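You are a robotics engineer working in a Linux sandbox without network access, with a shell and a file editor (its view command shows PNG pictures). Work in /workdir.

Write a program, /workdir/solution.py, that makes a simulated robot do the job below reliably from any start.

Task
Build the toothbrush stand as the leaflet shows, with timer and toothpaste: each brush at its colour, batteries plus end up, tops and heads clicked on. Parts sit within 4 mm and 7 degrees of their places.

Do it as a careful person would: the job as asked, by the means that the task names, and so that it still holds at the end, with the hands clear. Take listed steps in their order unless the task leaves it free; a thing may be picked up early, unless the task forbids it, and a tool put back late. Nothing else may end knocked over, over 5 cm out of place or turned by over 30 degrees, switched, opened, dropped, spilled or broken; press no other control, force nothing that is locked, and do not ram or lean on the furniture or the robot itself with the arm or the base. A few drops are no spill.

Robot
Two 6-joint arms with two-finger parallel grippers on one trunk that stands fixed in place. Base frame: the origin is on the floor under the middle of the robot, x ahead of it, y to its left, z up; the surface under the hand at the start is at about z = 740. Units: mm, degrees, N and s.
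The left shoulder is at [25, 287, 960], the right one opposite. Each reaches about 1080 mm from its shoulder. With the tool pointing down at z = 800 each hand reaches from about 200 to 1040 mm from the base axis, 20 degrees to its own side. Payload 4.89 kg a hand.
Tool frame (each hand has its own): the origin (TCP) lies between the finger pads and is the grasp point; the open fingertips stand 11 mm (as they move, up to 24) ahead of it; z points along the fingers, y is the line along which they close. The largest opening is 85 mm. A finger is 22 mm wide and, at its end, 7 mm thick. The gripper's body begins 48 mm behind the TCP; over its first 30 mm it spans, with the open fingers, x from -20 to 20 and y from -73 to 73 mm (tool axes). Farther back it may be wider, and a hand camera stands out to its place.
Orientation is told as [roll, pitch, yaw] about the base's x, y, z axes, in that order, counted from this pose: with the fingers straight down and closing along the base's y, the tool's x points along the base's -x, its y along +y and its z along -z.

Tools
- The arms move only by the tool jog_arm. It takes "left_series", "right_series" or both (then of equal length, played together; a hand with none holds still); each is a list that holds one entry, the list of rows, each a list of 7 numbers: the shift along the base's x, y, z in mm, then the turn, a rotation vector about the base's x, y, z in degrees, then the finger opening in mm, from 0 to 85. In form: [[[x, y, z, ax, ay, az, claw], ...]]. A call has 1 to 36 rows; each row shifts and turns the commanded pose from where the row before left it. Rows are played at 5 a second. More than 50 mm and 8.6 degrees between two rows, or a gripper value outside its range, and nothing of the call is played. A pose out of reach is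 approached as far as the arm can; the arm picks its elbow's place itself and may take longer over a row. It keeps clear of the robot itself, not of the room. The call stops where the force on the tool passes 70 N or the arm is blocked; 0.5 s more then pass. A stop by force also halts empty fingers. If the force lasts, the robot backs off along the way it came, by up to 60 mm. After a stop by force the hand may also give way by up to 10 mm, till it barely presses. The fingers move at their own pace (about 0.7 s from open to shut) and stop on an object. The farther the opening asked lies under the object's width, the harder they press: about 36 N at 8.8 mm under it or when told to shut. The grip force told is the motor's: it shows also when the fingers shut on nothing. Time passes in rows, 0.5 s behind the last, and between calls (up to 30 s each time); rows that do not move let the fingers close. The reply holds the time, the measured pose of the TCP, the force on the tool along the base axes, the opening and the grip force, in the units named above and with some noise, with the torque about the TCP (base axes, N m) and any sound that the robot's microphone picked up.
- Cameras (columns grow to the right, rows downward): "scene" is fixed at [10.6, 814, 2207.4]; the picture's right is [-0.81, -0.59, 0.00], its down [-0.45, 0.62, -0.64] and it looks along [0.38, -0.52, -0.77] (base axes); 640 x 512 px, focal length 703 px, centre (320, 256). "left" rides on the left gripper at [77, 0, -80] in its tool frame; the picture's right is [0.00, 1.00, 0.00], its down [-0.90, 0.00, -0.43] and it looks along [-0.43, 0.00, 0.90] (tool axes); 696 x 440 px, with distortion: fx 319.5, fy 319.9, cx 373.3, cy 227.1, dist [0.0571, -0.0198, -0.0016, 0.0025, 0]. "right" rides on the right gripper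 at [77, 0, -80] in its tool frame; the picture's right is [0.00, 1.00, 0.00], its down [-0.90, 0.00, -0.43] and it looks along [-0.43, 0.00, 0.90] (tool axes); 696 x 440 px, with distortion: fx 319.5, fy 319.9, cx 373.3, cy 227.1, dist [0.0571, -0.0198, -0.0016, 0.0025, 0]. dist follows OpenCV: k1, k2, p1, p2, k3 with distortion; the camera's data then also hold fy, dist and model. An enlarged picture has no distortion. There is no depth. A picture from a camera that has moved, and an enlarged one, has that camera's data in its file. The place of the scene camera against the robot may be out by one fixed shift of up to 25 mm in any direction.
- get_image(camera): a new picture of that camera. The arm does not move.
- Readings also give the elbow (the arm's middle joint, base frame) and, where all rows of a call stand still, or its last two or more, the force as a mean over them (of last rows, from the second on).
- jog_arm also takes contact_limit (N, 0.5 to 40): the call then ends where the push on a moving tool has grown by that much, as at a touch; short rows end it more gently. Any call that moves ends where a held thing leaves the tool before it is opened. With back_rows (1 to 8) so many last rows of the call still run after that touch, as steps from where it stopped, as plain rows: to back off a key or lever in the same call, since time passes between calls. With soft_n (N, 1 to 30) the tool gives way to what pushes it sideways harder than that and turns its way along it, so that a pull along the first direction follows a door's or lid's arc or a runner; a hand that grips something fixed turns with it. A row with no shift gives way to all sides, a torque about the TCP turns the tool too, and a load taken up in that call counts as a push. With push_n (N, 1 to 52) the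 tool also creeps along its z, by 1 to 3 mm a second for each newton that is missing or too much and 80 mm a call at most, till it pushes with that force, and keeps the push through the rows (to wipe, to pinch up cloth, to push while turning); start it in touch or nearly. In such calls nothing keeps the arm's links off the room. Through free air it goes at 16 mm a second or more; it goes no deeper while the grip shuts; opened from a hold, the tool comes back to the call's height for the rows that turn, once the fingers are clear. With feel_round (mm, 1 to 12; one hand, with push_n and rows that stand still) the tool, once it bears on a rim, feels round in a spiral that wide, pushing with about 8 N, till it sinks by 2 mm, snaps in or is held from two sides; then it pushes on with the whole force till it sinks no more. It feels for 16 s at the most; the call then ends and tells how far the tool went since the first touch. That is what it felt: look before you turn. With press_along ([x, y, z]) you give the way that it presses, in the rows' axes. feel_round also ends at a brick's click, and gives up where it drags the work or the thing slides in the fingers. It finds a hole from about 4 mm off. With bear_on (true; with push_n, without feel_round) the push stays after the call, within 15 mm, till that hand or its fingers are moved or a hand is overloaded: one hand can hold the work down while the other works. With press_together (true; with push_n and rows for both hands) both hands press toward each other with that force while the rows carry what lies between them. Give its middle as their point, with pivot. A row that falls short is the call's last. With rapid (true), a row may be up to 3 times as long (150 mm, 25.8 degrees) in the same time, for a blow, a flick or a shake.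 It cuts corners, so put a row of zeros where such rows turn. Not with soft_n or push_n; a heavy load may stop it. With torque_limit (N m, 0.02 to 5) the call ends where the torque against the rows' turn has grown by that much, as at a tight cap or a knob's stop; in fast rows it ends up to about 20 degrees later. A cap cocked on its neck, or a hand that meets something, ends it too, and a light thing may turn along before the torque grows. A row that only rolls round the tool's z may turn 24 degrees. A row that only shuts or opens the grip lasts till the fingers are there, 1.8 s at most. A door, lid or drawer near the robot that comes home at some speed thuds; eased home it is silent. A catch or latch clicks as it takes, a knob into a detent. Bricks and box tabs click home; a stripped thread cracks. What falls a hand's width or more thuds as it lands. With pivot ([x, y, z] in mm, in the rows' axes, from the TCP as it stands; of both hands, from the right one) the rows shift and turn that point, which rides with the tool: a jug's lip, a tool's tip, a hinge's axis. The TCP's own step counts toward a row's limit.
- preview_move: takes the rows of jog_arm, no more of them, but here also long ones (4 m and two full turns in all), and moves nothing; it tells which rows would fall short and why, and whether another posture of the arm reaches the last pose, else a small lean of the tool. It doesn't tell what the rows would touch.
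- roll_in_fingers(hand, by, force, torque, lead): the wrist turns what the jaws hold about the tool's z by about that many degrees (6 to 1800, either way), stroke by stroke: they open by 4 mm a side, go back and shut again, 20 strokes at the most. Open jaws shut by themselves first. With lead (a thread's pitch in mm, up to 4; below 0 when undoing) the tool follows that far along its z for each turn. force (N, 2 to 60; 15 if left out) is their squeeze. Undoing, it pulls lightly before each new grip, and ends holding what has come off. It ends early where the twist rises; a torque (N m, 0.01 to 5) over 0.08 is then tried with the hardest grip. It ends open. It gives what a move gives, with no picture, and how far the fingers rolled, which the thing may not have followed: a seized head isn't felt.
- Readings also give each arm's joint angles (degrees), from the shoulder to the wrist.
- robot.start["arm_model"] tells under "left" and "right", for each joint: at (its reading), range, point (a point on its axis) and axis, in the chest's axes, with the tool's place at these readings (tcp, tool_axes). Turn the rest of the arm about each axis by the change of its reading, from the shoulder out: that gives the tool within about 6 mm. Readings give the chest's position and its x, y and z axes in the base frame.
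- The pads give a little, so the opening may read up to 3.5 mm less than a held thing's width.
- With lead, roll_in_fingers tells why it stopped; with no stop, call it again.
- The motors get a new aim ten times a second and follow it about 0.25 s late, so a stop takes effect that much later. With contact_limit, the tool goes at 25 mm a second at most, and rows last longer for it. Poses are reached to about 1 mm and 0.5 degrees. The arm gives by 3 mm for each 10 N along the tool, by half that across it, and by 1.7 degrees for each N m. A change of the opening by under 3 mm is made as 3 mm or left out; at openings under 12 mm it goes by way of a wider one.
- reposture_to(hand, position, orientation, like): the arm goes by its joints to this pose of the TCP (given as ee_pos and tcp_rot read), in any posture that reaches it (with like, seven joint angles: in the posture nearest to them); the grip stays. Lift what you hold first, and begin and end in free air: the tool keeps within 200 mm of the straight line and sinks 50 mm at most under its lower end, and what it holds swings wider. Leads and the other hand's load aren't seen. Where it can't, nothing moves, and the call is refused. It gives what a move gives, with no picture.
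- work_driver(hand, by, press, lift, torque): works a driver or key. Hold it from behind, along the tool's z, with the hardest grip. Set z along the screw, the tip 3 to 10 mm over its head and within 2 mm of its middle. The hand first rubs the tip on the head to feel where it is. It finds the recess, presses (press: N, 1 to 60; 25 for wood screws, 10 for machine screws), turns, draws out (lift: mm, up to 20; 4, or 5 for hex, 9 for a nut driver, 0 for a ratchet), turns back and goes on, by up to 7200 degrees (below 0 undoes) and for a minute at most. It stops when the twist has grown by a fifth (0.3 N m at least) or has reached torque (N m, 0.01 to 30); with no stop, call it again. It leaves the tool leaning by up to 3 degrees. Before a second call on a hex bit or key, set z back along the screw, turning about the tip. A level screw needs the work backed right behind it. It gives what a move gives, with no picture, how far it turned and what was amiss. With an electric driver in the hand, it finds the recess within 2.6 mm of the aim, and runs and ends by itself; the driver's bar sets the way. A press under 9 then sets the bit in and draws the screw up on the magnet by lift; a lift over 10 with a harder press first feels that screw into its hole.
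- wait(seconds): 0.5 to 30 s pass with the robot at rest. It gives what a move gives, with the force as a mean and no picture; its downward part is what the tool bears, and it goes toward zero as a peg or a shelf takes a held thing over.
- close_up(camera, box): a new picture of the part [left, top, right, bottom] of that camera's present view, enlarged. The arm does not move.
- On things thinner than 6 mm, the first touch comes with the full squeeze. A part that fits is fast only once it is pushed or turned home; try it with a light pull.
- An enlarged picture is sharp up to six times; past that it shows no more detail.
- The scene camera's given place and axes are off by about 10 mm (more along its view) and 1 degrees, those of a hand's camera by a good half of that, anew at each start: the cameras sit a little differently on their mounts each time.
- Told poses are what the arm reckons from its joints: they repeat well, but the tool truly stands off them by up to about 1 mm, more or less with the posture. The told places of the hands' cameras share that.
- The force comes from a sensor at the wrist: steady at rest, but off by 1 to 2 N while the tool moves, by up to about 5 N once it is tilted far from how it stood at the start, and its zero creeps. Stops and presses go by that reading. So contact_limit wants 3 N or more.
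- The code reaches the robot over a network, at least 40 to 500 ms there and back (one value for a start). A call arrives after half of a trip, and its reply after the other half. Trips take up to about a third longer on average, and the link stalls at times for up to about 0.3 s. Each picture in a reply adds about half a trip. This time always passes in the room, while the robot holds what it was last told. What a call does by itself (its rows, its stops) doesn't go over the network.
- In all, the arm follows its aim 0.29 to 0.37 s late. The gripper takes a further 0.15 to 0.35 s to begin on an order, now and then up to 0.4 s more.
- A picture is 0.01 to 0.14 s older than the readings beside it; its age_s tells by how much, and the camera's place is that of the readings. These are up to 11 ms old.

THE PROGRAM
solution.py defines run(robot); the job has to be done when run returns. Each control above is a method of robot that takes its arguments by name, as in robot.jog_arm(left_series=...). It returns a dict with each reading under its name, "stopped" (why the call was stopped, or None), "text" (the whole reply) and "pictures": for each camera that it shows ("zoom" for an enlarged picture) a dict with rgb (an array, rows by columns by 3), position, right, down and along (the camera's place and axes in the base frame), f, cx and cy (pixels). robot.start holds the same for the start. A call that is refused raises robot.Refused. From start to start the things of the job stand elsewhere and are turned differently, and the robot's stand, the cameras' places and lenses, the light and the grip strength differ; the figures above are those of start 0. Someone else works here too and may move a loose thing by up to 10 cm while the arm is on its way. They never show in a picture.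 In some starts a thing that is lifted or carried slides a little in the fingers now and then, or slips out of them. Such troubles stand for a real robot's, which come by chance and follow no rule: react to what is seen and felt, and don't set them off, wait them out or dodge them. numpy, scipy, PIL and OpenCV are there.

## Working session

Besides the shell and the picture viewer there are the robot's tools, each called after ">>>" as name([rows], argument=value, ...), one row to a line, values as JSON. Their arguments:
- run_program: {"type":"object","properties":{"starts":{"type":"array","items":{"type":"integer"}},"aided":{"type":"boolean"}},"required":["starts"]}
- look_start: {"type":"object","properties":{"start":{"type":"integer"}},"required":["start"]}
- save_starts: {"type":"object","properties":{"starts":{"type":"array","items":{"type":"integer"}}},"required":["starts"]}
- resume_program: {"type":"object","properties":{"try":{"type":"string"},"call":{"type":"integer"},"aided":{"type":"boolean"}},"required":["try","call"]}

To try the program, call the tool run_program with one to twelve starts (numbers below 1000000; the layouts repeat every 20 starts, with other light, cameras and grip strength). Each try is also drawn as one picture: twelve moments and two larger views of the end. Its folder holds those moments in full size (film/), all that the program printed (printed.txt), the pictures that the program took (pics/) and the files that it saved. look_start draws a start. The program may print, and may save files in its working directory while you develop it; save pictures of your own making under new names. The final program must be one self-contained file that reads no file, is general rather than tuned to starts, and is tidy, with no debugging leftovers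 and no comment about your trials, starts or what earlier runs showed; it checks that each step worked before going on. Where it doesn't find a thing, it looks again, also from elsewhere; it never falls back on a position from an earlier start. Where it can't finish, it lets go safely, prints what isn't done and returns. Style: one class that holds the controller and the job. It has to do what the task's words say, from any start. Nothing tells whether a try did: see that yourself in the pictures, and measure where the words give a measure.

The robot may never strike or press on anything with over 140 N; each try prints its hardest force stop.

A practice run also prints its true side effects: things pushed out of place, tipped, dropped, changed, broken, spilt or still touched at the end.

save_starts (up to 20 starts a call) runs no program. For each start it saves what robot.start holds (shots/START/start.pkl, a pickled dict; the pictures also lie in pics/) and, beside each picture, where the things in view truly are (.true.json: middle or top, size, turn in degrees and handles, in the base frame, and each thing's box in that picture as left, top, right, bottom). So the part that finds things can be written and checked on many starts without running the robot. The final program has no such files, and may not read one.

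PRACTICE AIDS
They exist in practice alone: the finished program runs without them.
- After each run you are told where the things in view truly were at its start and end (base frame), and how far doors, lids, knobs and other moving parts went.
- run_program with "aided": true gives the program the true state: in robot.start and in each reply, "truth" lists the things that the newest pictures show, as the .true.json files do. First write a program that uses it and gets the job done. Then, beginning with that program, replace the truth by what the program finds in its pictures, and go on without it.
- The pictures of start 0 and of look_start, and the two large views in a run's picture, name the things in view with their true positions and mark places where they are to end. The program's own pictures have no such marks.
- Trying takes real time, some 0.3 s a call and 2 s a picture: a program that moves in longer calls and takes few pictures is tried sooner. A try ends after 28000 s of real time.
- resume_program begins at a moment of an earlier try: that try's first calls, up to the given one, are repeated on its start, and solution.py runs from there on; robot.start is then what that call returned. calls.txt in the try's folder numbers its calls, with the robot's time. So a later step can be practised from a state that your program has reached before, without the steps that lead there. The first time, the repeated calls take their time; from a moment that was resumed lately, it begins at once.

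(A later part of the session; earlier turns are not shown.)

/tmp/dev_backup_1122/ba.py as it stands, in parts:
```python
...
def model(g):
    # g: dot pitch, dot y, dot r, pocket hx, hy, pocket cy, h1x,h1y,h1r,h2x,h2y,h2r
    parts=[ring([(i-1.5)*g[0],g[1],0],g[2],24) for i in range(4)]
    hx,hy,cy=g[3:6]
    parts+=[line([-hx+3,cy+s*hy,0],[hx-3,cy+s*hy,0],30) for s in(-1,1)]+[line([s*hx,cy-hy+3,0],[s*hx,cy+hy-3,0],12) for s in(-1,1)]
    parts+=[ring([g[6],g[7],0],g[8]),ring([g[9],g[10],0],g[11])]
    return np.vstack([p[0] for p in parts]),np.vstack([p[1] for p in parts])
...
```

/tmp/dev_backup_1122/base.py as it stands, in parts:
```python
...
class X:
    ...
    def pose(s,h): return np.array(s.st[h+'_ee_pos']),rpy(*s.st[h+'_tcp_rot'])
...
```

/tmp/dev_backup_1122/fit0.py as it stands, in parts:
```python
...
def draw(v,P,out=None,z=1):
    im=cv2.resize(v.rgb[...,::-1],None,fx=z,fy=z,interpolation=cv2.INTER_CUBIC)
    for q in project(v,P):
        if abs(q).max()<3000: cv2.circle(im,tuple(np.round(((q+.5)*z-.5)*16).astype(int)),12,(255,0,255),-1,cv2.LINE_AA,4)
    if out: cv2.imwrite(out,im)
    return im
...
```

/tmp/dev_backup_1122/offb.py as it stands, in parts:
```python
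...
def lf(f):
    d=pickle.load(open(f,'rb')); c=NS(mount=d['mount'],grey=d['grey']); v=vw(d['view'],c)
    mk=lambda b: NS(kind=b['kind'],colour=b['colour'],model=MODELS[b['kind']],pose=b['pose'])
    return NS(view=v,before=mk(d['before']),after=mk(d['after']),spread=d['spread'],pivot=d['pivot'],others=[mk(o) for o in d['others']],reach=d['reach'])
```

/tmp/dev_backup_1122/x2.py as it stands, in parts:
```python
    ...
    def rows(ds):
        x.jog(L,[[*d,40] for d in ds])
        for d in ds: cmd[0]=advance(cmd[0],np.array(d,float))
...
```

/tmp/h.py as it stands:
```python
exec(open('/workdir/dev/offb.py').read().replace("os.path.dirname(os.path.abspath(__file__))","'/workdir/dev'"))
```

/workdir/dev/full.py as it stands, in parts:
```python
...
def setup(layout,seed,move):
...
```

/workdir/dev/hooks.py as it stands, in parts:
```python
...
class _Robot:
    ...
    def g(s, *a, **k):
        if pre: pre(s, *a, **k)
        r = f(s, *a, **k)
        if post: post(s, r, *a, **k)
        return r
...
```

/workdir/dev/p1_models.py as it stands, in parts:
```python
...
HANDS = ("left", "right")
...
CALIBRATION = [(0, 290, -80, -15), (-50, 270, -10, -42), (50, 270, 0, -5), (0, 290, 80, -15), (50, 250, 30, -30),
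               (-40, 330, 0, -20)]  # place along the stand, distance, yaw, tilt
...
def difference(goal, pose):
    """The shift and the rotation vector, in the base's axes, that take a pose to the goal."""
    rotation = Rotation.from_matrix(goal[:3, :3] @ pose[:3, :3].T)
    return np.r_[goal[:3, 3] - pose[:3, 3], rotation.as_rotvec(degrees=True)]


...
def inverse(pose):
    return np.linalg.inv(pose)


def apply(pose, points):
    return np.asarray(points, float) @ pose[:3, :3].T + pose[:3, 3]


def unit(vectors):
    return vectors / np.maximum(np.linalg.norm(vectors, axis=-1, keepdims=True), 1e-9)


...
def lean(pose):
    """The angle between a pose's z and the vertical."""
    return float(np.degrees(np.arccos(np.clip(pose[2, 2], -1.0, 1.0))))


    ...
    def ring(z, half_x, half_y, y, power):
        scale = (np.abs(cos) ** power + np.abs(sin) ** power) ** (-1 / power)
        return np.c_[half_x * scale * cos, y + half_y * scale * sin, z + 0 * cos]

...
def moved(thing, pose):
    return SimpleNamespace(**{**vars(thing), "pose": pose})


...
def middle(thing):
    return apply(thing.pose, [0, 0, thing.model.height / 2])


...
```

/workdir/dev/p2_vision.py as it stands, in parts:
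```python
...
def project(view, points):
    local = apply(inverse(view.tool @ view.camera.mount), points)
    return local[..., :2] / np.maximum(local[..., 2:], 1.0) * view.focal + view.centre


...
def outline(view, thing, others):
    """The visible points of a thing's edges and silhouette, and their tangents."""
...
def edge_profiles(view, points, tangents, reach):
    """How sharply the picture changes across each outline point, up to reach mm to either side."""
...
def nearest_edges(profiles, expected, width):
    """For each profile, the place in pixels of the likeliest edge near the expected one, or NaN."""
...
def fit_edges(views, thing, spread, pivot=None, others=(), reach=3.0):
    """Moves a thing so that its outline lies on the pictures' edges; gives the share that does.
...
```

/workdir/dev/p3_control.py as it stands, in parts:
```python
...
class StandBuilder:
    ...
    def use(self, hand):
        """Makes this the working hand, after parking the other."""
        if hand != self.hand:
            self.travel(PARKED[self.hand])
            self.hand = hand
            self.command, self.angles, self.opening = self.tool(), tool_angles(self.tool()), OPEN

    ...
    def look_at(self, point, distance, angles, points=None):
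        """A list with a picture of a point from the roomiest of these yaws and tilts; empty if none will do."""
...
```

```bash
cd /workdir/dev; cat > /tmp/t27.py <<'EOF'
import sys; sys.argv=['x']
exec(open('/workdir/dev/full.py').read())
for layout in range(20):
    b,f=setup(layout,0,0); o=[]
    for p in b.parts: p.pose=None
    for h in HANDS:
        b.use(h); b.look=lambda points=None: b.angles.round().astype(int).tolist()
        n0=sum(len(b.look_at(apply(b.stand.pose,[a,0,26]),d,[(y,t)])) for a,d,y,t in CALIBRATION)
        v=[v for a,d,y,t in CALIBRATION for v in b.look_at(apply(b.stand.pose,[a,0,26]),d,[(y,t+m) for m in (0,20,-20,40)])]
        o.append(f"{h[0]} {n0} {len(v)} {v}")
    print(layout,b.stand.pose[:2,3].round(),*o)
EOF
python /tmp/t27.py
```

```text
0 [ 695. -111.] l 2 6 [[-80, 5], [-10, -2], [0, -5], [80, -15], [30, -10], [0, 0]] r 4 6 [[-80, -15], [-10, -22], [0, -5], [80, -15], [30, -10], [0, -20]]
1 [560. -17.] l 6 6 [[-80, -15], [-10, -42], [0, -5], [80, -15], [30, -30], [0, -20]] r 6 6 [[-80, -15], [-10, -42], [0, -5], [80, -15], [30, -30], [0, -20]]
2 [525. -99.] l 5 6 [[-80, -15], [-10, -22], [0, -5], [80, -15], [30, -30], [0, -20]] r 6 6 [[-80, -15], [-10, -42], [0, -5], [80, -15], [30, -30], [0, -20]]
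3 [573.  -5.] l 6 6 [[-80, -15], [-10, -42], [0, -5], [80, -15], [30, -30], [0, -20]] r 6 6 [[-80, -15], [-10, -42], [0, -5], [80, -15], [30, -30], [0, -20]]
4 [498. -88.] l 6 6 [[-80, -15], [-10, -42], [0, -5], [80, -15], [30, -30], [0, -20]] r 6 6 [[-80, -15], [-10, -42], [0, -5], [80, -15], [30, -30], [0, -20]]
5 [633. -86.] l 4 6 [[-80, -15], [-10, -2], [0, -5], [80, -15], [30, -30], [0, 0]] r 6 6 [[-80, -15], [-10, -42], [0, -5], [80, -15], [30, -30], [0, -20]]
6 [632.  37.] l 5 6 [[-80, -15], [-10, -22], [0, -5], [80, -15], [30, -30], [0, -20]] r 4 6 [[-80, -15], [-10, -22], [0, -5], [80, -15], [30, -10], [0, -20]]
7 [543. -55.] l 6 6 [[-80, -15], [-10, -42], [0, -5], [80, -15], [30, -30], [0, -20]] r 6 6 [[-80, -15], [-10, -42], [0, -5], [80, -15], [30, -30], [0, -20]]
8 [537.  38.] l 6 6 [[-80, -15], [-10, -42], [0, -5], [80, -15], [30, -30], [0, -20]] r 6 6 [[-80, -15], [-10, -42], [0, -5], [80, -15], [30, -30], [0, -20]]
9 [543.  -5.] l 6 6 [[-80, -15], [-10, -42], [0, -5], [80, -15], [30, -30], [0, -20]] r 6 6 [[-80, -15], [-10, -42], [0, -5], [80, -15], [30, -30], [0, -20]]
10 [548.   7.] l 6 6 [[-80, -15], [-10, -42], [0, -5], [80, -15], [30, -30], [0, -20]] r 6 6 [[-80, -15], [-10, -42], [0, -5], [80, -15], [30, -30], [0, -20]]
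11 [633. -98.] l 5 6 [[-80, -15], [-10, -22], [0, -5], [80, -15], [30, -30], [0, -20]] r 5 6 [[-80, -15], [-10, -22], [0, -5], [80, -15], [30, -30], [0, -20]]
12 [734.   8.] l 3 6 [[-80, -15], [-10, -2], [0, -5], [80, -15], [30, -10], [0, 0]] r 3 6 [[-80, -15], [-10, -2], [0, -5], [80, -15], [30, -10], [0, 0]]
13 [467. -24.] l 6 6 [[-80, -15], [-10, -42], [0, -5], [80, -15], [30, -30], [0, -20]] r 6 6 [[-80, -15], [-10, -42], [0, -5], [80, -15], [30, -30], [0, -20]]
14 [573.  47.] l 6 6 [[-80, -15], [-10, -42], [0, -5], [80, -15], [30, -30], [0, -20]] r 5 6 [[-80, -15], [-10, -22], [0, -5], [80, -15], [30, -30], [0, -20]]
15 [571.  66.] l 6 6 [[-80, -15], [-10, -42], [0, -5], [80, -15], [30, -30], [0, -20]] r 5 6 [[-80, -15], [-10, -22], [0, -5], [80, -15], [30, -30], [0, -20]]
16 [687. -28.] l 4 6 [[-80, -15], [-10, -22], [0, -5], [80, -15], [30, -10], [0, -20]] r 4 6 [[-80, -15], [-10, -22], [0, -5], [80, -15], [30, -10], [0, -20]]
17 [484. -85.] l 6 6 [[-80, -15], [-10, -42], [0, -5], [80, -15], [30, -30], [0, -20]] r 6 6 [[-80, -15], [-10, -42], [0, -5], [80, -15], [30, -30], [0, -20]]
18 [573. -29.] l 5 6 [[-80, -15], [-10, -22], [0, -5], [80, -15], [30, -30], [0, -20]] r 6 6 [[-80, -15], [-10, -42], [0, -5], [80, -15], [30, -30], [0, -20]]
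19 [ 680. -149.] l 3 6 [[-80, 5], [-10, -2], [0, -5], [80, -15], [30, -30], [0, 0]] r 5 6 [[-80, -15], [-10, -22], [0, -5], [80, -15], [30, -30], [0, -20]]
```

```bash
cd /workdir; awk '/== take top red/{p=1} /== take head red/{p=0} p' runs/037_start159/printed.txt | grep -v 'confirm\|_grasp\|both ways' | cut -c1-235 | grep -v '^ *$'
```

```text
== take top red call 248 t 462.6 wall 499
   #262 t490.2 r n6 d[  0.     0.   -29.99] {'contact_limit': 8.0} -> [618.0, -474.0, 768.4] [-0.1, -34.9, 21.0] F[1.8, 0.6, -0.4] o38.8/0.1  
   #263 t491.6 r n1 d[0. 0. 0.]  -> [618.0, -473.9, 768.4] [-0.1, -34.9, 21.0] F[1.7, 0.6, -0.3] o22.8/42.7  
  f049_measure_grip_top_red share 0.89 moved [ 0.03 -0.04 -0.62 -0.07 -0.02  0.03] at [ 604.47 -479.32  789.76] vs truth [-0.34 -0.26 -0.74] yaw 120.2/-60.0 tilt 0.3/1
  grip True [-12.91   0.37  29.06] axis [ 47.65   0.09 -31.82] x [31.82  0.05 47.65] colour 0.91
   #268 t504.8 r n18 d[  0.     0.   -25.69] {'contact_limit': 4.0} -> [613.0, -494.1, 766.5] [0.1, 56.1, -59.5] F[3.9, 0.1, -1.5] o22.8/43.0  stopped in row 10 (right hand): the force on the tool changed by as much as was asked; the c
   #269 t506.1 r n1 d[0. 0. 0.]  -> [613.0, -494.1, 766.5] [0.1, 56.1, -59.5] F[3.8, 0.0, -2.1] o38.4/0.0  
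   #277 t520.6 r n15 d[  0.     0.   -74.85] {'contact_limit': 8.0} -> [604.8, -480.0, 780.2] [0.2, -0.1, 0.1] F[0.5, 0.0, 0.6] o38.4/0.1  
   #278 t522.2 r n1 d[0. 0. 0.]  -> [604.8, -480.0, 780.2] [0.2, -0.1, 0.1] F[0.6, 0.0, 0.7] o22.8/42.8  
  f052_measure_grip_top_red share 1.00 moved [-0.16 -0.27  0.12  0.16  0.76  0.  ] at [ 683.8  -231.99  858.32] vs truth [ 0.41 -0.19 -0.18] yaw 107.8/-73.0 tilt 0.9/0
  grip True [ 0.46  0.01 40.08] axis [ -0.1   0.2 -57.3] x [28.88 49.49  0.12] colour 0.99
  f053_measure_both_barrel_red share 0.95 moved [ 0.11  0.1  -0.   -0.    0.    0.  ] at [ 683.86 -231.32  750.17] vs truth [-0.14  0.68  0.17] yaw 92.8/151.0 tilt 0.0/0
   #285 t539.2 r n22 d[  0.     0.   -28.01] {'contact_limit': 8.0} -> [684.7, -231.4, 841.6] [0.2, 0.0, -12.5] F[0.5, 0.1, 2.0] o22.8/42.8  stopped in row 22 (right hand): the force on the tool changed by as much as was asked; the com
   #286 t542.7 r n14 d[  0.     0.   -26.35] {'contact_limit': 40.0} -> [686.6, -231.7, 834.1] [0.2, -0.8, -12.5] F[-3.5, -0.6, 40.4] o22.8/42.9 heard: snap 
  INSERT top red left -5.8 True
   #288 t545.2 r n1 d[0. 0. 0.]  -> [686.5, -231.8, 834.7] [0.2, -0.9, -12.5] F[0.4, 0.2, 3.4] o32.4/0.0  
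  f054_is_in_place_top_red share 0.92 moved [ 1.   -0.04  0.    0.    0.    0.  ] at [ 684.86 -231.35  800.17] vs truth [ 0.86 -0.35 -0.33] yaw 92.8/-75.0 tilt 0.0/0
== take top yellow call 291 t 547.8 wall 622
   #304 t570.6 r n6 d[  0.    0.  -29.9] {'contact_limit': 8.0} -> [503.7, -563.7, 766.9] [-0.1, 44.8, 11.0] F[1.6, 0.4, 0.9] o39.2/0.1  
   #305 t572.2 r n1 d[0. 0. 0.]  -> [503.7, -563.7, 766.9] [-0.1, 44.8, 11.0] F[1.6, 0.3, 1.3] o22.8/43.1  
  f056_measure_grip_top_yellow share 0.89 moved [-0.01 -0.18  0.31 -0.   -0.14 -0.  ] at [ 514.1  -561.74  790.1 ] vs truth [-0.    0.08  0.6 ] yaw -0.0/180.0 tilt 0.3/0
  grip True [11.17 -0.1  31.77] axis [-41.49  -0.11 -39.52] x [-39.52   0.05  41.49] colour 0.20
   #310 t586.1 r n17 d[  0.     0.   -24.68] {'contact_limit': 4.0} -> [498.4, -562.0, 770.0] [0.2, -46.5, -0.2] F[1.9, 1.5, 0.3] o22.8/42.8  stopped in row 10 (right hand): the force on the tool changed by as much as was asked; the co
   #311 t587.4 r n1 d[0. 0. 0.]  -> [498.4, -562.0, 770.0] [0.2, -46.5, -0.2] F[1.4, 1.3, 0.0] o39.2/0.1  
   #319 t600.5 r n15 d[  0.   0. -75.] {'contact_limit': 8.0} -> [513.3, -561.7, 780.9] [-0.2, 0.2, 0.2] F[0.1, 0.7, 1.0] o39.2/0.1  
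   #320 t602.0 r n1 d[0. 0. 0.]  -> [513.2, -561.7, 781.0] [-0.2, 0.2, 0.2] F[0.4, 0.5, 1.1] o22.8/42.8  
  f059_measure_grip_top_yellow share 1.00 moved [-0.29 -0.05  0.13 -0.58  0.53 -0.  ] at [ 681.27 -175.9   858.63] vs truth [0.76 0.52 0.12] yaw 47.7/-132.0 tilt 0.9/0
  grip True [ 0.3   0.18 40.87] axis [  0.2  -0.2 -57.3] x [-57.3   -0.21  -0.2 ] colour 1.00
  f060_measure_both_barrel_yellow share 0.95 moved [-0.14 -0.08  0.   -0.   -0.    0.  ] at [ 681.65 -175.95  750.1 ] vs truth [-0.35  0.05  0.1 ] yaw 92.8/113.0 tilt 0.0/0
   #325 t618.5 r n22 d[  0.     0.   -27.89] {'contact_limit': 8.0} -> [682.7, -175.5, 841.8] [-0.5, 0.1, 47.9] F[-0.6, 0.0, 7.0] o22.8/42.5  
   #326 t621.9 r n13 d[  0.   0. -22.] {'contact_limit': 40.0} -> [683.7, -174.1, 834.9] [-0.7, -0.3, 47.9] F[-4.9, -0.4, 38.2] o22.8/42.8 heard: snap 
  INSERT top yellow left -5.7 True
   #328 t624.3 r n1 d[0. 0. 0.]  -> [683.5, -174.2, 835.2] [-0.7, -0.3, 47.9] F[0.0, 0.0, 0.4] o33.2/0.1  
  f061_is_in_place_top_yellow share 0.90 moved [ 0.28  0.12  0.   -0.    0.    0.  ] at [ 681.92 -175.84  800.1 ] vs truth [-0.08  0.16 -0.4 ] yaw 92.8/-132.0 tilt 0.0/0
== take top green call 331 t 627.0 wall 733
   #344 t653.2 r n6 d[  0.   0. -30.] {'contact_limit': 8.0} -> [513.3, -375.7, 767.3] [-0.1, -0.1, -83.7] F[0.6, 0.2, 0.6] o39.2/0.0  
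   #345 t654.5 r n1 d[0. 0. 0.]  -> [513.3, -375.7, 767.4] [-0.1, -0.1, -83.7] F[0.7, 0.3, 1.1] o22.8/42.8  
   #347 t664.8 r n27 d[  0.     0.   -40.08] {'contact_limit': 4.0} -> [612.3, -445.4, 767.6] [0.1, 0.0, 0.2] F[0.4, 0.4, 0.5] o22.8/43.3  stopped in row 19 (right hand): the force on the tool changed by as much as was asked; the comm
   #348 t666.1 r n1 d[0. 0. 0.]  -> [612.2, -445.4, 767.6] [0.1, 0.0, 0.2] F[0.2, 0.2, 0.7] o39.2/0.0  
   #362 t689.1 r n6 d[  0.     0.   -29.98] {'contact_limit': 8.0} -> [621.8, -447.7, 767.3] [-0.1, 44.9, 0.5] F[1.8, -0.1, 0.3] o38.8/0.0  
   #363 t690.7 r n1 d[0. 0. 0.]  -> [621.8, -447.7, 767.2] [-0.1, 44.9, 0.5] F[1.8, 0.1, 0.5] o22.8/42.2  
  f064_measure_grip_top_green share 0.78 moved [ 0.36 -0.11  0.56 -0.02  0.03  0.01] at [ 632.41 -446.86  790.3 ] 
  grip True [11.19  0.34 31.71] axis [-41.36  -0.19 -39.65] x [-39.65   0.24  41.36] colour 0.38
   #368 t703.1 r n17 d[  0.     0.   -24.28] {'contact_limit': 4.0} -> [624.3, -460.9, 770.7] [0.1, -46.2, 60.0] F[3.1, 0.3, -1.6] o22.8/43.2  stopped in row 10 (right hand): the force on the tool changed by as much as was asked; the c
   #369 t704.4 r n1 d[0. 0. 0.]  -> [624.3, -460.9, 770.7] [0.1, -46.2, 60.0] F[3.2, 0.3, -2.4] o38.8/0.0  
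   #377 t718.8 r n15 d[  0.     0.   -75.03] {'contact_limit': 8.0} -> [633.1, -446.6, 780.2] [0.0, 0.0, -0.1] F[0.3, 0.0, 0.9] o38.8/0.1  
   #378 t720.3 r n1 d[0. 0. 0.]  -> [633.1, -446.5, 780.3] [-0.1, 0.0, -0.1] F[0.4, 0.4, 0.9] o22.8/42.5  
  f067_measure_grip_top_green share 1.00 moved [ 0.63 -1.    0.41  1.63  0.52  0.  ] at [ 680.   -121.02  858.41] 
  grip True [-0.69  0.16 39.89] axis [ -0.   -0.1 -57.3] x [-28.29  49.83  -0.09] colour 0.79
  f068_measure_both_barrel_green share 0.96 moved [ 0.44 -0.04  0.    0.    0.    0.  ] at [ 679.58 -120.88  750.01] vs truth [0.58 0.12 0.01] yaw 92.8/-125.0 tilt 0.0/0
   #383 t736.0 r n22 d[  0.     0.   -28.12] {'contact_limit': 8.0} -> [679.7, -120.4, 845.6] [0.0, 0.1, -72.5] F[0.5, 0.3, 2.2] o22.8/43.5  stopped in row 21 (right hand): the force on the tool changed by as much as was asked; the com
the green top: it met the rim
  f069_measure_grip_top_green share 1.00 moved [-0.09  0.1   0.28  1.15  1.25 -0.01] at [ 679.47 -120.61  858.19] 
  grip True [-0.56  0.16 39.61] axis [ -0.   -0.1 -57.3] x [-28.29  49.83  -0.09] colour 0.82
  f070_measure_both_barrel_green share 0.96 moved [ 0.02  0.15  0.   -0.    0.    0.  ] at [ 679.59 -120.73  750.01] vs truth [-0.41  0.27  0.01] yaw 92.8/-125.0 tilt 0.0/0
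   #389 t748.2 r n22 d[  0.     0.   -28.02] {'contact_limit': 8.0} -> [679.6, -120.1, 848.0] [-0.1, -0.2, -42.9] F[0.4, 0.1, 2.2] o22.8/42.5  stopped in row 19 (right hand): the force on the tool changed by as much as was asked; the c
the green top: it met the rim
  f071_measure_grip_top_green share 0.98 moved [-0.14  0.13  0.39  0.67  1.39  0.01] at [ 553.73 -120.03  789.58] 
  grip True [-0.37  0.22 39.22] axis [ -0.   -0.1 -57.3] x [-28.29  49.83  -0.09] colour 0.78
   #395 t759.7 r n17 d[  0.     0.   -24.61] {'contact_limit': 4.0} -> [552.7, -119.6, 777.8] [-0.3, 0.0, -27.7] F[0.5, 0.2, 1.2] o22.8/42.4  stopped in row 11 (right hand): the force on the tool changed by as much as was asked; the co
   #396 t761.0 r n1 d[0. 0. 0.]  -> [552.6, -119.6, 777.8] [-0.3, 0.0, -27.7] F[0.4, 0.2, 0.5] o39.2/0.1  
  found top gre 552,-120
== take top green call 407 t 784.2 wall 922
   #414 t796.1 l n15 d[  0.     0.   -74.98] {'contact_limit': 8.0} -> [551.8, -119.0, 781.5] [0.1, -0.1, 0.0] F[0.1, 0.6, 0.6] o39.2/0.1  
   #415 t797.6 l n1 d[0. 0. 0.]  -> [551.8, -119.0, 781.6] [0.1, -0.1, 0.0] F[-0.2, 0.5, 0.4] o22.8/42.5  
  f074_measure_grip_top_green share 0.98 moved [ 0.38 -0.66 -0.02 -0.18 -0.18  0.  ] at [ 679.64 -121.53  858.05] 
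  grip True [ 0.98 -0.26 40.55] axis [ -0.1   0.1 -57.3] x [-57.3    0.01   0.1 ] colour 1.00
  f075_measure_both_barrel_green share 0.94 moved [-0.36 -0.14  0.   -0.   -0.   -0.  ] at [ 679.23 -120.86  750.01] vs truth [0.23 0.14 0.01] yaw 92.8/-125.0 tilt 0.0/0
   #421 t816.4 l n22 d[  0.     0.   -28.07] {'contact_limit': 8.0} -> [678.9, -120.6, 842.8] [0.1, -0.2, 137.8] F[0.1, 0.5, 1.2] o22.8/42.8  stopped in row 22 (left hand): the force on the tool changed by as much as was asked; the com
   #422 t820.0 l n14 d[  0.     0.   -27.24] {'contact_limit': 40.0} -> [680.6, -121.8, 836.0] [0.0, 0.5, 137.8] F[-3.7, 1.1, 36.8] o22.4/42.5 heard: snap 
  INSERT top green left -4.0 True
   #424 t822.5 l n1 d[0. 0. 0.]  -> [680.4, -121.8, 836.5] [0.1, 0.5, 137.8] F[-0.6, 0.3, 0.2] o33.2/0.0  
  f076_is_in_place_top_green share 0.90 moved [ 0.12 -0.14  0.    0.   -0.   -0.  ] at [ 679.35 -121.01  800.01] 
== take top blue call 427 t 825.1 wall 983
   #441 t854.2 r n6 d[  0.     0.   -30.02] {'contact_limit': 8.0} -> [655.3, -658.8, 767.9] [0.1, 44.8, 45.1] F[1.1, 0.4, 1.7] o38.8/0.1  
   #442 t855.7 r n1 d[0. 0. 0.]  -> [655.3, -658.8, 768.0] [0.1, 44.8, 45.1] F[1.2, 0.4, 1.9] o22.8/42.5  
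  f078_measure_grip_top_blue share 0.92 moved [-0.12 -0.2   0.32 -0.   -0.1  -0.  ] at [ 662.83 -651.46  790.13] 
  grip True [10.43 -0.01 32.4 ] axis [-41.54  -0.19 -39.46] x [-39.46  -0.1   41.54] colour 0.05
   #447 t867.3 r n17 d[  0.     0.   -24.84] {'contact_limit': 4.0} -> [647.0, -651.6, 770.4] [0.0, -46.5, 0.2] F[2.4, 1.0, 0.1] o22.8/43.3  stopped in row 10 (right hand): the force on the tool changed by as much as was asked; the com
   #448 t868.6 r n1 d[0. 0. 0.]  -> [647.0, -651.6, 770.4] [0.0, -46.5, 0.2] F[2.0, 1.1, -0.3] o39.2/0.2  
   #456 t881.7 r n15 d[  0.     0.   -74.82] {'contact_limit': 8.0} -> [663.3, -652.1, 780.2] [-0.3, 0.1, 0.1] F[1.1, -0.2, 0.7] o39.2/0.1  
   #457 t883.2 r n1 d[0. 0. 0.]  -> [663.3, -652.1, 780.1] [-0.3, 0.1, 0.1] F[0.9, -0.3, 0.8] o22.8/42.7  
  f081_measure_grip_top_blue share 0.90 moved [-0.04 -0.22  0.11  0.4   0.37  0.  ] at [675.35 -66.13 858.82] 
  grip True [-0.57  0.35 39.98] axis [  0.1  -0.3 -57.3] x [-57.3    0.01  -0.1 ] colour 1.00
  f082_measure_both_barrel_blue share 0.95 moved [ 0.53  0.02  0.    0.    0.   -0.  ] at [676.35 -66.22 749.98] vs truth [ 0.35 -0.22 -0.02] yaw 92.8/155.0 tilt 0.0/0
   #463 t904.0 r n22 d[  0.     0.   -27.92] {'contact_limit': 8.0} -> [676.4, -65.6, 841.5] [-0.5, 0.0, -42.3] F[0.4, -0.1, 1.9] o22.8/43.0  stopped in row 22 (right hand): the force on the tool changed by as much as was asked; the co
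   #464 t907.3 r n14 d[  0.     0.   -26.53] {'contact_limit': 40.0} -> [677.3, -65.5, 838.9] [-0.2, -0.4, -42.3] F[0.0, -0.2, 3.1] o22.8/42.5 heard: snap stopped in row 14 (right hand): the force on the tool changed by as much as was 
  INSERT top blue left -1.1 True
   #465 t908.6 r n1 d[0. 0. 0.]  -> [676.2, -65.9, 839.0] [-0.3, 0.1, -42.3] F[1.1, 0.0, 0.6] o33.2/0.0  
  f083_is_in_place_top_blue share 0.92 moved [-0.57 -0.23  0.    0.    0.    0.  ] at [675.77 -66.45 799.98] 
```

```bash
cd /workdir/dev; cat > /tmp/t28.py <<'EOF'
import os
os.environ['OMP_NUM_THREADS']=os.environ['OPENBLAS_NUM_THREADS']='1'
exec(open('/tmp/h.py').read())
kind=sys.argv[1]; rows=[]
for d in sorted(glob.glob('/workdir/runs/02[89]_*')+glob.glob('/workdir/runs/03[2-7]_*')):
    txt=open(d+'/printed.txt').read()
    for f in sorted(glob.glob(d+f'/f*_measure_grip_{kind}_*.pkl')):
        x=lf(f); T=x.view.tool
        if lean(T)<170 or lean(x.before.pose)>10: continue
        r=[]; spin=0.01 if x.before.model.is_round else 1
        for sp in ([1.5,1,.5,.15,1,spin],[2,1,3,.15,3,spin],[2,1,3,.15,.15,spin]):
            t=moved(x.before,x.before.pose); q=fit_edges([x.view],t,sp,x.pivot,reach=4.0); D=difference(inverse(T)@t.pose,inverse(T)@x.before.pose); r+=[q,D[0],D[2],D[4]]
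        tag=os.path.basename(f)[:-4]; l=[l for l in txt.split('\n') if tag in l][0]
        tr=[np.nan]*3
        if 'vs truth' in l:
            v=np.array(l.split('vs truth [')[1].split(']')[0].split(),float); true_mid=middle(x.after)-v; e=T[:3,:3].T@(true_mid-middle(x.before)); tr=[e[0],e[2],float(l.split('/')[-1])]
            if np.abs(e).max()>30: tr=[np.nan]*3
        rows.append((d[-12:]+' '+tag[:4]+tag[-6:],np.array(r+tr)))
pickle.dump(rows,open(f'/tmp/g_{kind}.pkl','wb'))
R=np.array([r for _,r in rows]); med=np.nanmedian(R,0); mad=1.48*np.nanmedian(np.abs(R-med),0); print(len(R),'cols: (share dx dz tilt) x3, true dx dz tilt'); print('med',med); print('mad',mad)
for n,r in rows:
    if abs(r[6]-med[6])>1.0 or abs(r[10]-med[10])>1.0 or abs(r[13])>1.2 or r[14]>1: print(n,r)
EOF
python /tmp/t28.py top & python /tmp/t28.py head > /tmp/o2.txt; wait; cat /tmp/o2.txt
```

```text
87 cols: (share dx dz tilt) x3, true dx dz tilt
med [ 0.98  0.19 -0.12  0.7   0.98  0.41 -0.58  0.63  0.98  0.88 -1.64  0.02 -0.18 -0.1   0.  ]
mad [0.03 0.19 0.06 0.21 0.03 0.15 0.46 0.13 0.03 0.21 0.58 0.01 0.52 0.45 0.  ]
032_start125 f074_green [ 0.98 -0.15 -0.27  1.1   1.    0.4  -1.28  0.81  1.    0.97 -2.65  0.03   nan   nan   nan]
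035_start145 f073p_blue [ 0.68 -0.37  0.01 -0.1   0.81 -2.05  2.31 -5.45  0.7  -0.52  0.3  -0.     nan   nan   nan]
035_start145 f077p_blue [ 0.48 -0.07 -0.13  0.46  0.56  2.18 -2.98  2.5   0.59  0.08 -1.29  0.     nan   nan   nan]
035_start145 f080p_blue [ 0.95  0.48 -0.    0.46  0.95  0.37  0.31  0.63  0.91  0.66 -0.62  0.03   nan   nan   nan]
035_start149 f064_green [ 0.91 -0.51 -0.09  0.    0.95 -0.15 -0.89 -0.33  0.93 -0.3  -0.44 -0.01   nan   nan   nan]
035_start159 f078p_blue [ 1.   -0.81 -0.27  1.27  1.    0.1  -1.89  0.96  1.    0.88 -3.69  0.04   nan   nan   nan]
037_start146 f061_green [ 0.96  0.65 -0.    0.43  0.96  0.45  0.45  0.67  0.96  0.96 -0.79  0.02   nan   nan   nan]
037_start156 f052op_red [ 0.95  0.64  0.05  0.18  0.95  0.41  0.51  0.38  0.95  0.67 -0.09  0.01 -0.82  0.2   1.  ]
037_start156 f060yellow [ 0.93  0.47  0.03  0.19  0.93  0.28  0.44  0.35  0.98  0.62 -0.31  0.01 -1.14 -0.7   1.  ]
037_start156 f068_green [ 0.96  0.78  0.07 -0.07  0.96  0.52  0.56  0.09  0.96  0.59  0.4   0.     nan   nan   nan]
037_start156 f075p_blue [ 0.92  0.55  0.02  0.09  0.92  0.48  0.16  0.14  0.92  0.6  -0.1   0.01   nan   nan   nan]
037_start159 f067_green [ 1.   -1.14 -0.42  1.73  1.    0.04 -2.57  1.35  0.98  0.98 -4.88  0.05   nan   nan   nan]
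037_start159 f069_green [ 1.    0.13 -0.28  1.69  0.98  0.97 -1.76  1.45  0.98  1.89 -4.08  0.06   nan   nan   nan]
037_start159 f074_green [ 0.98  0.72  0.02  0.26  0.98  0.63  0.24  0.36  0.95  0.9  -0.43  0.02   nan   nan   nan]
77 cols: (share dx dz tilt) x3, true dx dz tilt
med [ 0.97 -0.07  0.03  0.04  0.96 -0.22  0.3  -0.17  0.96 -0.14  0.21  0.01  2.21 -0.    0.  ]
mad [0.02 0.28 0.11 0.54 0.03 0.5  0.77 0.69 0.02 0.82 1.95 0.05 0.74 0.47 0.  ]
s/028_start0 f083ad_red [ 0.97 -0.36  0.09 -0.69  0.96 -0.04 -0.34  0.27  0.97  0.24 -1.01  0.03  2.55  0.1   0.  ]
s/028_start0 f098d_blue [ 0.97 -0.02 -0.09  0.47  0.98  0.15 -0.46  0.39  0.96  0.55 -1.42  0.05   nan   nan   nan]
028_start104 f079ad_red [ 0.93 -0.05 -0.04  0.41  0.93 -0.52  0.77 -0.41  0.91 -0.96  1.9  -0.07  2.21 -0.48  0.  ]
028_start104 f089_green [ 0.94 -0.38  0.12 -0.55  0.94 -0.74  0.96 -0.4   0.94 -1.23  2.18 -0.06   nan   nan   nan]
028_start104 f094d_blue [ 0.95 -0.02 -0.02  0.32  0.95 -0.03  0.02  0.34  0.94  0.43 -1.11  0.04   nan   nan   nan]
/028_start19 f087ad_red [ 0.99  0.16  0.09 -0.06  0.99 -0.26  1.05 -0.1   0.99 -0.24  1.02 -0.   -4.25  1.59  0.  ]
/028_start19 f092yellow [ 0.96 -0.18 -0.15 -0.57  0.97  0.09 -0.82 -0.78  0.92 -0.51  0.84 -0.1   1.08 -0.8   0.  ]
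/028_start19 f095yellow [ 0.97  0.12  0.04 -0.85  0.98  0.16 -0.07 -0.9   0.91 -0.59  1.94 -0.07  0.83  0.69  0.  ]
/028_start19 f098yellow [ 0.98 -0.28  0.02  0.05  0.96 -0.68  0.64 -0.82  0.99 -0.27 -0.03  0.02  1.22  1.76  0.  ]
/028_start19 f103_green [ 0.99 -0.17  0.01 -0.41  0.99 -0.14 -0.08 -0.44  0.98  0.8  -2.1   0.05   nan   nan   nan]
/028_start19 f108d_blue [ 0.97  0.35 -0.06  0.46  0.97  0.24 -0.08 -0.5   0.97 -0.43  1.62 -0.07   nan   nan   nan]
s/028_start6 f091d_blue [ 0.98 -0.43  0.19 -0.7   0.96 -0.88  1.1  -0.49  0.96 -1.41  2.34 -0.06   nan   nan   nan]
032_start118 f081ad_red [ 0.94 -0.15  0.05 -0.51  0.95 -0.54  0.75 -1.29  0.94  0.59 -1.59  0.04  2.89  0.21  0.  ]
032_start118 f086yellow [ 0.92  0.01 -0.15  0.34  0.93  0.44 -1.22  0.11  0.92  0.55 -1.53  0.01  2.9   0.03  0.  ]
032_start118 f091_green [ 0.94 -0.08  0.08 -0.46  0.94  0.24 -0.41  0.44  0.94  0.71 -1.68  0.06   nan   nan   nan]
032_start118 f096d_blue [ 0.91  0.05 -0.14  0.53  0.92 -0.26  0.27 -0.47  0.92  0.73 -1.94  0.04   nan   nan   nan]
032_start121 f088yellow [ 0.99  0.01 -0.09  0.4   0.94 -0.61  0.71 -1.51  0.96  0.48 -1.13  0.04  2.55 -0.19  0.  ]
032_start121 f093_green [ 0.99 -0.27  0.16 -0.6   0.98 -0.66  0.94 -0.41  0.98 -1.12  1.97 -0.05   nan   nan   nan]
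032_start121 f098d_blue [ 0.97 -0.39  0.15 -0.62  0.99 -0.72  0.82 -0.46  0.99 -1.19  1.93 -0.07   nan   nan   nan]
032_start122 f098yellow [ 0.97 -0.08 -0.07  0.35  0.92  0.59 -1.41  1.03  0.95 -0.99  1.91 -0.08  1.65  0.31  0.  ]
032_start122 f108d_blue [ 0.95  0.53  0.2  -0.38  0.96 -0.73  2.86 -0.84  0.96 -0.37  2.27  0.01   nan   nan   nan]
032_start123 f083ad_red [ 0.97 -0.35 -0.04  0.43  0.97 -0.42  0.13  0.48  0.95 -1.15  1.68 -0.06  1.83 -0.41  0.  ]
032_start123 f088yellow [ 0.97 -0.04 -0.05  0.29  0.96  0.04 -0.24  0.28  0.95 -0.96  1.98 -0.08  2.2  -0.09  0.  ]
032_start123 f098d_blue [ 0.96 -0.15  0.03  0.33  0.94  0.12 -0.35  1.25  0.95 -1.16  2.23 -0.06   nan   nan   nan]
032_start128 f085ad_red [ 0.97  0.09  0.01  0.29  0.99 -0.5   1.01 -0.53  0.98 -1.17  2.53 -0.07  2.18  0.41  0.  ]
032_start128 f090yellow [ 0.94 -0.1  -0.09  0.31  0.94 -0.35  0.17 -0.68  0.95  0.41 -1.2   0.02  1.92 -0.4   0.  ]
032_start128 f095_green [ 0.98  0.13 -0.03  0.3   0.98  0.11  0.03  0.33  0.99  0.52 -0.92  0.04   nan   nan   nan]
032_start128 f100d_blue [ 0.94  0.15  0.09 -0.45  0.94  0.02  0.35 -0.4   0.94 -0.46  1.47 -0.06   nan   nan   nan]
035_start145 f095_green [ 0.95 -0.2   0.11 -0.03  0.95 -0.73  1.23  0.09  0.94 -0.73  1.21  0.     nan   nan   nan]
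035_start145 f100d_blue [ 0.93 -0.09  0.15 -0.31  0.9  -0.83  1.56 -0.68  0.93 -0.88  1.83 -0.01   nan   nan   nan]
035_start149 f076ad_red [ 0.98  0.37 -0.05  0.49  0.97  0.02  0.51 -0.37  0.97 -0.39  1.59 -0.06  1.96  0.2   0.  ]
035_start149 f081yellow [ 0.95 -0.11 -0.13  0.24  0.96  0.3  -1.08  0.05  0.95  0.35 -1.22  0.01  2.56  0.2   0.  ]
035_start149 f086_green [ 0.97  0.5  -0.01  0.41  0.97  0.5   0.01  0.43  0.96  0.87 -0.98  0.05   nan   nan   nan]
035_start149 f091d_blue [ 0.95  0.31 -0.08  0.44  0.96  0.47 -0.45  0.37  0.96  0.84 -1.42  0.05   nan   nan   nan]
035_start151 f077ad_red [ 0.96 -0.27  0.07 -0.41  0.97 -0.73  0.88 -1.24  0.97 -0.84  1.5  -0.05  2.79 -0.    0.  ]
035_start151 f082yellow [ 0.95 -0.28 -0.12  0.45  0.94 -0.39 -0.12 -0.5   0.96  0.36 -1.68  0.05  2.72  0.31  0.  ]
035_start151 f087_green [ 0.99 -0.24  0.1  -0.33  0.99 -0.49  0.69 -0.21  0.97 -0.74  1.32 -0.03   nan   nan   nan]
035_start153 f077ad_red [ 0.99  0.1   0.19 -0.53  0.98 -0.42  1.27 -0.31  0.97 -0.74  2.06 -0.05  2.83  0.41  0.  ]
035_start153 f082yellow [ 0.99 -0.32 -0.09  0.36  0.98 -0.58  0.19 -0.6   0.98  0.4  -1.62 -0.01  2.36 -0.08  0.  ]
035_start153 f087_green [ 0.99 -0.35  0.1  -0.46  0.99 -0.7   0.81 -0.31  0.99 -1.03  1.61 -0.05   nan   nan   nan]
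035_start153 f092d_blue [ 0.99 -0.18  0.16 -0.57  0.99 -0.51  0.85 -0.44  0.98 -0.98  1.98 -0.08   nan   nan   nan]
037_start144 f076ad_red [ 0.97  1.55  0.32 -0.39  0.97  0.96  1.87  0.92  0.96  0.61  2.36  0.01  2.49  2.03  1.  ]
037_start144 f081yellow [ 0.97  0.18 -0.03  0.39  0.97  0.25 -0.17  0.38  0.95  0.75 -1.32  0.05  1.84 -0.09  0.  ]
037_start144 f086_green [ 0.98  0.36 -0.15  1.42  0.97 -0.05  0.56  0.59  0.97 -0.74  1.87 -0.04   nan   nan   nan]
037_start144 f091d_blue [ 0.97 -0.37  0.05  0.04  0.95 -1.11  1.37 -0.7   0.97 -0.42  0.12  0.02   nan   nan   nan]
037_start147 f075ad_red [ 0.99 -0.09  0.14 -1.51  1.    0.23 -0.09  0.38  0.99  0.7  -1.21  0.04  3.45  0.33  0.  ]
037_start147 f080yellow [ 0.94  0.36 -0.07  0.35  0.95  0.32 -0.23 -0.71  0.91  0.94 -1.36  0.02  2.99  0.72  0.  ]
037_start147 f085_green [ 0.97  0.07 -0.06  0.52  0.96 -0.22  0.28 -0.49  0.94  0.75 -1.66  0.05   nan   nan   nan]
037_start147 f090d_blue [ 0.96 -0.09 -0.04  0.39  0.97 -0.03 -0.14  0.43  0.94  0.42 -1.22  0.04   nan   nan   nan]
037_start156 f095d_blue [ 0.93 -0.21  0.27 -2.01  0.96 -1.02  1.85 -1.77  0.94 -0.18  0.61  0.02   nan   nan   nan]
037_start159 f091yellow [ 0.98  0.03 -0.24 -0.58  0.98  0.37 -1.02 -0.84  0.92 -0.28  0.61 -0.09  2.67  0.4   0.  ]
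037_start159 f094yellow [ 0.94 -0.19 -0.04 -0.07  0.92  0.11 -0.7  -0.17  0.95  0.09 -0.61 -0.   -2.73  1.13  0.  ]
037_start159 f099_green [ 1.   -0.45  0.   -0.65  1.   -0.35 -0.23 -0.72  0.99  0.18 -1.18  0.03   nan   nan   nan]
```

```bash
cd /workdir/dev; cat > /tmp/t29.py <<'EOF'
import os
os.environ['OMP_NUM_THREADS']=os.environ['OPENBLAS_NUM_THREADS']='1'
exec(open('/tmp/h.py').read())
kind=sys.argv[1]; acc={}; ims=[]
for d in sorted(glob.glob('/workdir/runs/02[89]_*')+glob.glob('/workdir/runs/03[2-7]_*')):
    for f in sorted(glob.glob(d+f'/f*_measure_grip_{kind}_*.pkl')):
        x=lf(f); T=x.view.tool
        if lean(T)<170 or lean(x.before.pose)>10: continue
        t=moved(x.before,x.before.pose); q=fit_edges([x.view],t,[2,1,.01,.01,.01,0.01 if t.model.is_round else 1],x.pivot,reach=3.0)
        pts,tan=outline(x.view,t,()); p=edge_profiles(x.view,pts,tan,1.0); g=nearest_edges(p,np.zeros(len(pts)),.6*p.scale)/p.scale
        loc=apply(inverse(t.pose),pts); lt=tan@t.pose[:3,:3]; ring=np.abs(lt[:,2])<.3
        out=np.where(ring[:,None],t.pose[:3,2],unit(loc*[1,1,0])@t.pose[:3,:3].T)
        sl=((project(x.view,pts+.01*out)-p.pixels)*p.normals).sum(-1)*100/p.scale
        near=(apply(inverse(T),pts)[:,0]-apply(inverse(T),middle(t))[0])>0
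        for k in set(zip(ring,np.where(ring,loc[:,2].round(),(loc[:,2]//8)*8),near&ring)):
            m=(ring==k[0])&(np.where(ring,loc[:,2].round(),(loc[:,2]//8)*8)==k[1])&((near&ring)==k[2])&(np.abs(sl)>.3)
            if m.sum()>1 and np.isfinite(g[m]).any(): acc.setdefault(k,[]).append([np.nanmedian(g[m]/sl[m]),m.sum()])
        if len(ims)<4 and len(acc) and d[-1] in '69': ims.append(draw(x.view,[t]))
for k in sorted(acc): a=np.array(acc[k]); print('ring' if k[0] else 'side',k[1],'near' if k[2] else '',len(a),'n %.0f'%a[:,1].mean(),'off %.2f mad %.2f'%(np.median(a[:,0]),1.48*np.median(np.abs(a[:,0]-np.median(a[:,0])))))
cv2.imwrite('/tmp/o.png',np.vstack([np.hstack(ims[:2]),np.hstack(ims[2:4])]))
EOF
python /tmp/t29.py top; grep -h -B2 'INSERT top' ../runs/0{28,29,32,35,37}_*/printed.txt | grep "limit': 8" | sed 's/.*-> \[[^,]*,[^,]*, \([0-9.]*\)\].*/\1/' | sort -n | tr '\n' ' '
```

```text
side 0.0  87 n 5 off 0.05 mad 0.05
side 8.0  46 n 3 off 0.07 mad 0.10
side 16.0  2 n 6 off 0.10 mad 0.04
side 24.0  2 n 3 off 0.01 mad 0.04
side 40.0  3 n 2 off -0.60 mad 0.05
side 48.0  2 n 6 off 0.01 mad 0.32
side 56.0  2 n 6 off 0.05 mad 0.26
side 64.0  2 n 6 off -0.09 mad 0.41
side 72.0  1 n 6 off -0.32 mad 0.00
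side 80.0  1 n 4 off -0.06 mad 0.00
ring -0.0 near 85 n 10 off -0.18 mad 0.05
ring 22.0 near 87 n 13 off -0.06 mad 0.10
ring 40.0 near 87 n 14 off 0.62 mad 0.22
ring 65.0  2 n 14 off 0.50 mad 0.61
ring 65.0 near 2 n 16 off -0.28 mad 0.27
840.8 840.8 840.9 840.9 841.0 841.0 841.1 841.1 841.1 841.1 841.2 841.2 841.2 841.2 841.2 841.2 841.2 841.2 841.3 841.3 841.3 841.3 841.3 841.3 841.3 841.3 841.4 841.4 841.4 841.4 841.4 841.4 841.4 841.4 841.4 841.4 841.4 841.4 841.4 841.5 841.5 841.5 841.5 841.5 841.5 841.5 841.5 841.5 841.5 841.5 841.5 841.6 841.6 841.6 841.6 841.6 841.6 841.6 841.6 841.6 841.6 841.6 841.7 841.7 841.7 841.7 841.7 841.7 841.7 841.7 841.7 841.8 841.8 841.8 841.8 841.8 841.8 841.8 841.8 841.9 841.9 841.9 841.9 841.9 841.9 841.9 841.9 841.9 841.9 841.9 841.9 841.9 842.0 842.0 842.0 842.0 842.0 842.1 842.2 842.4 842.5 842.8 847.9 
```

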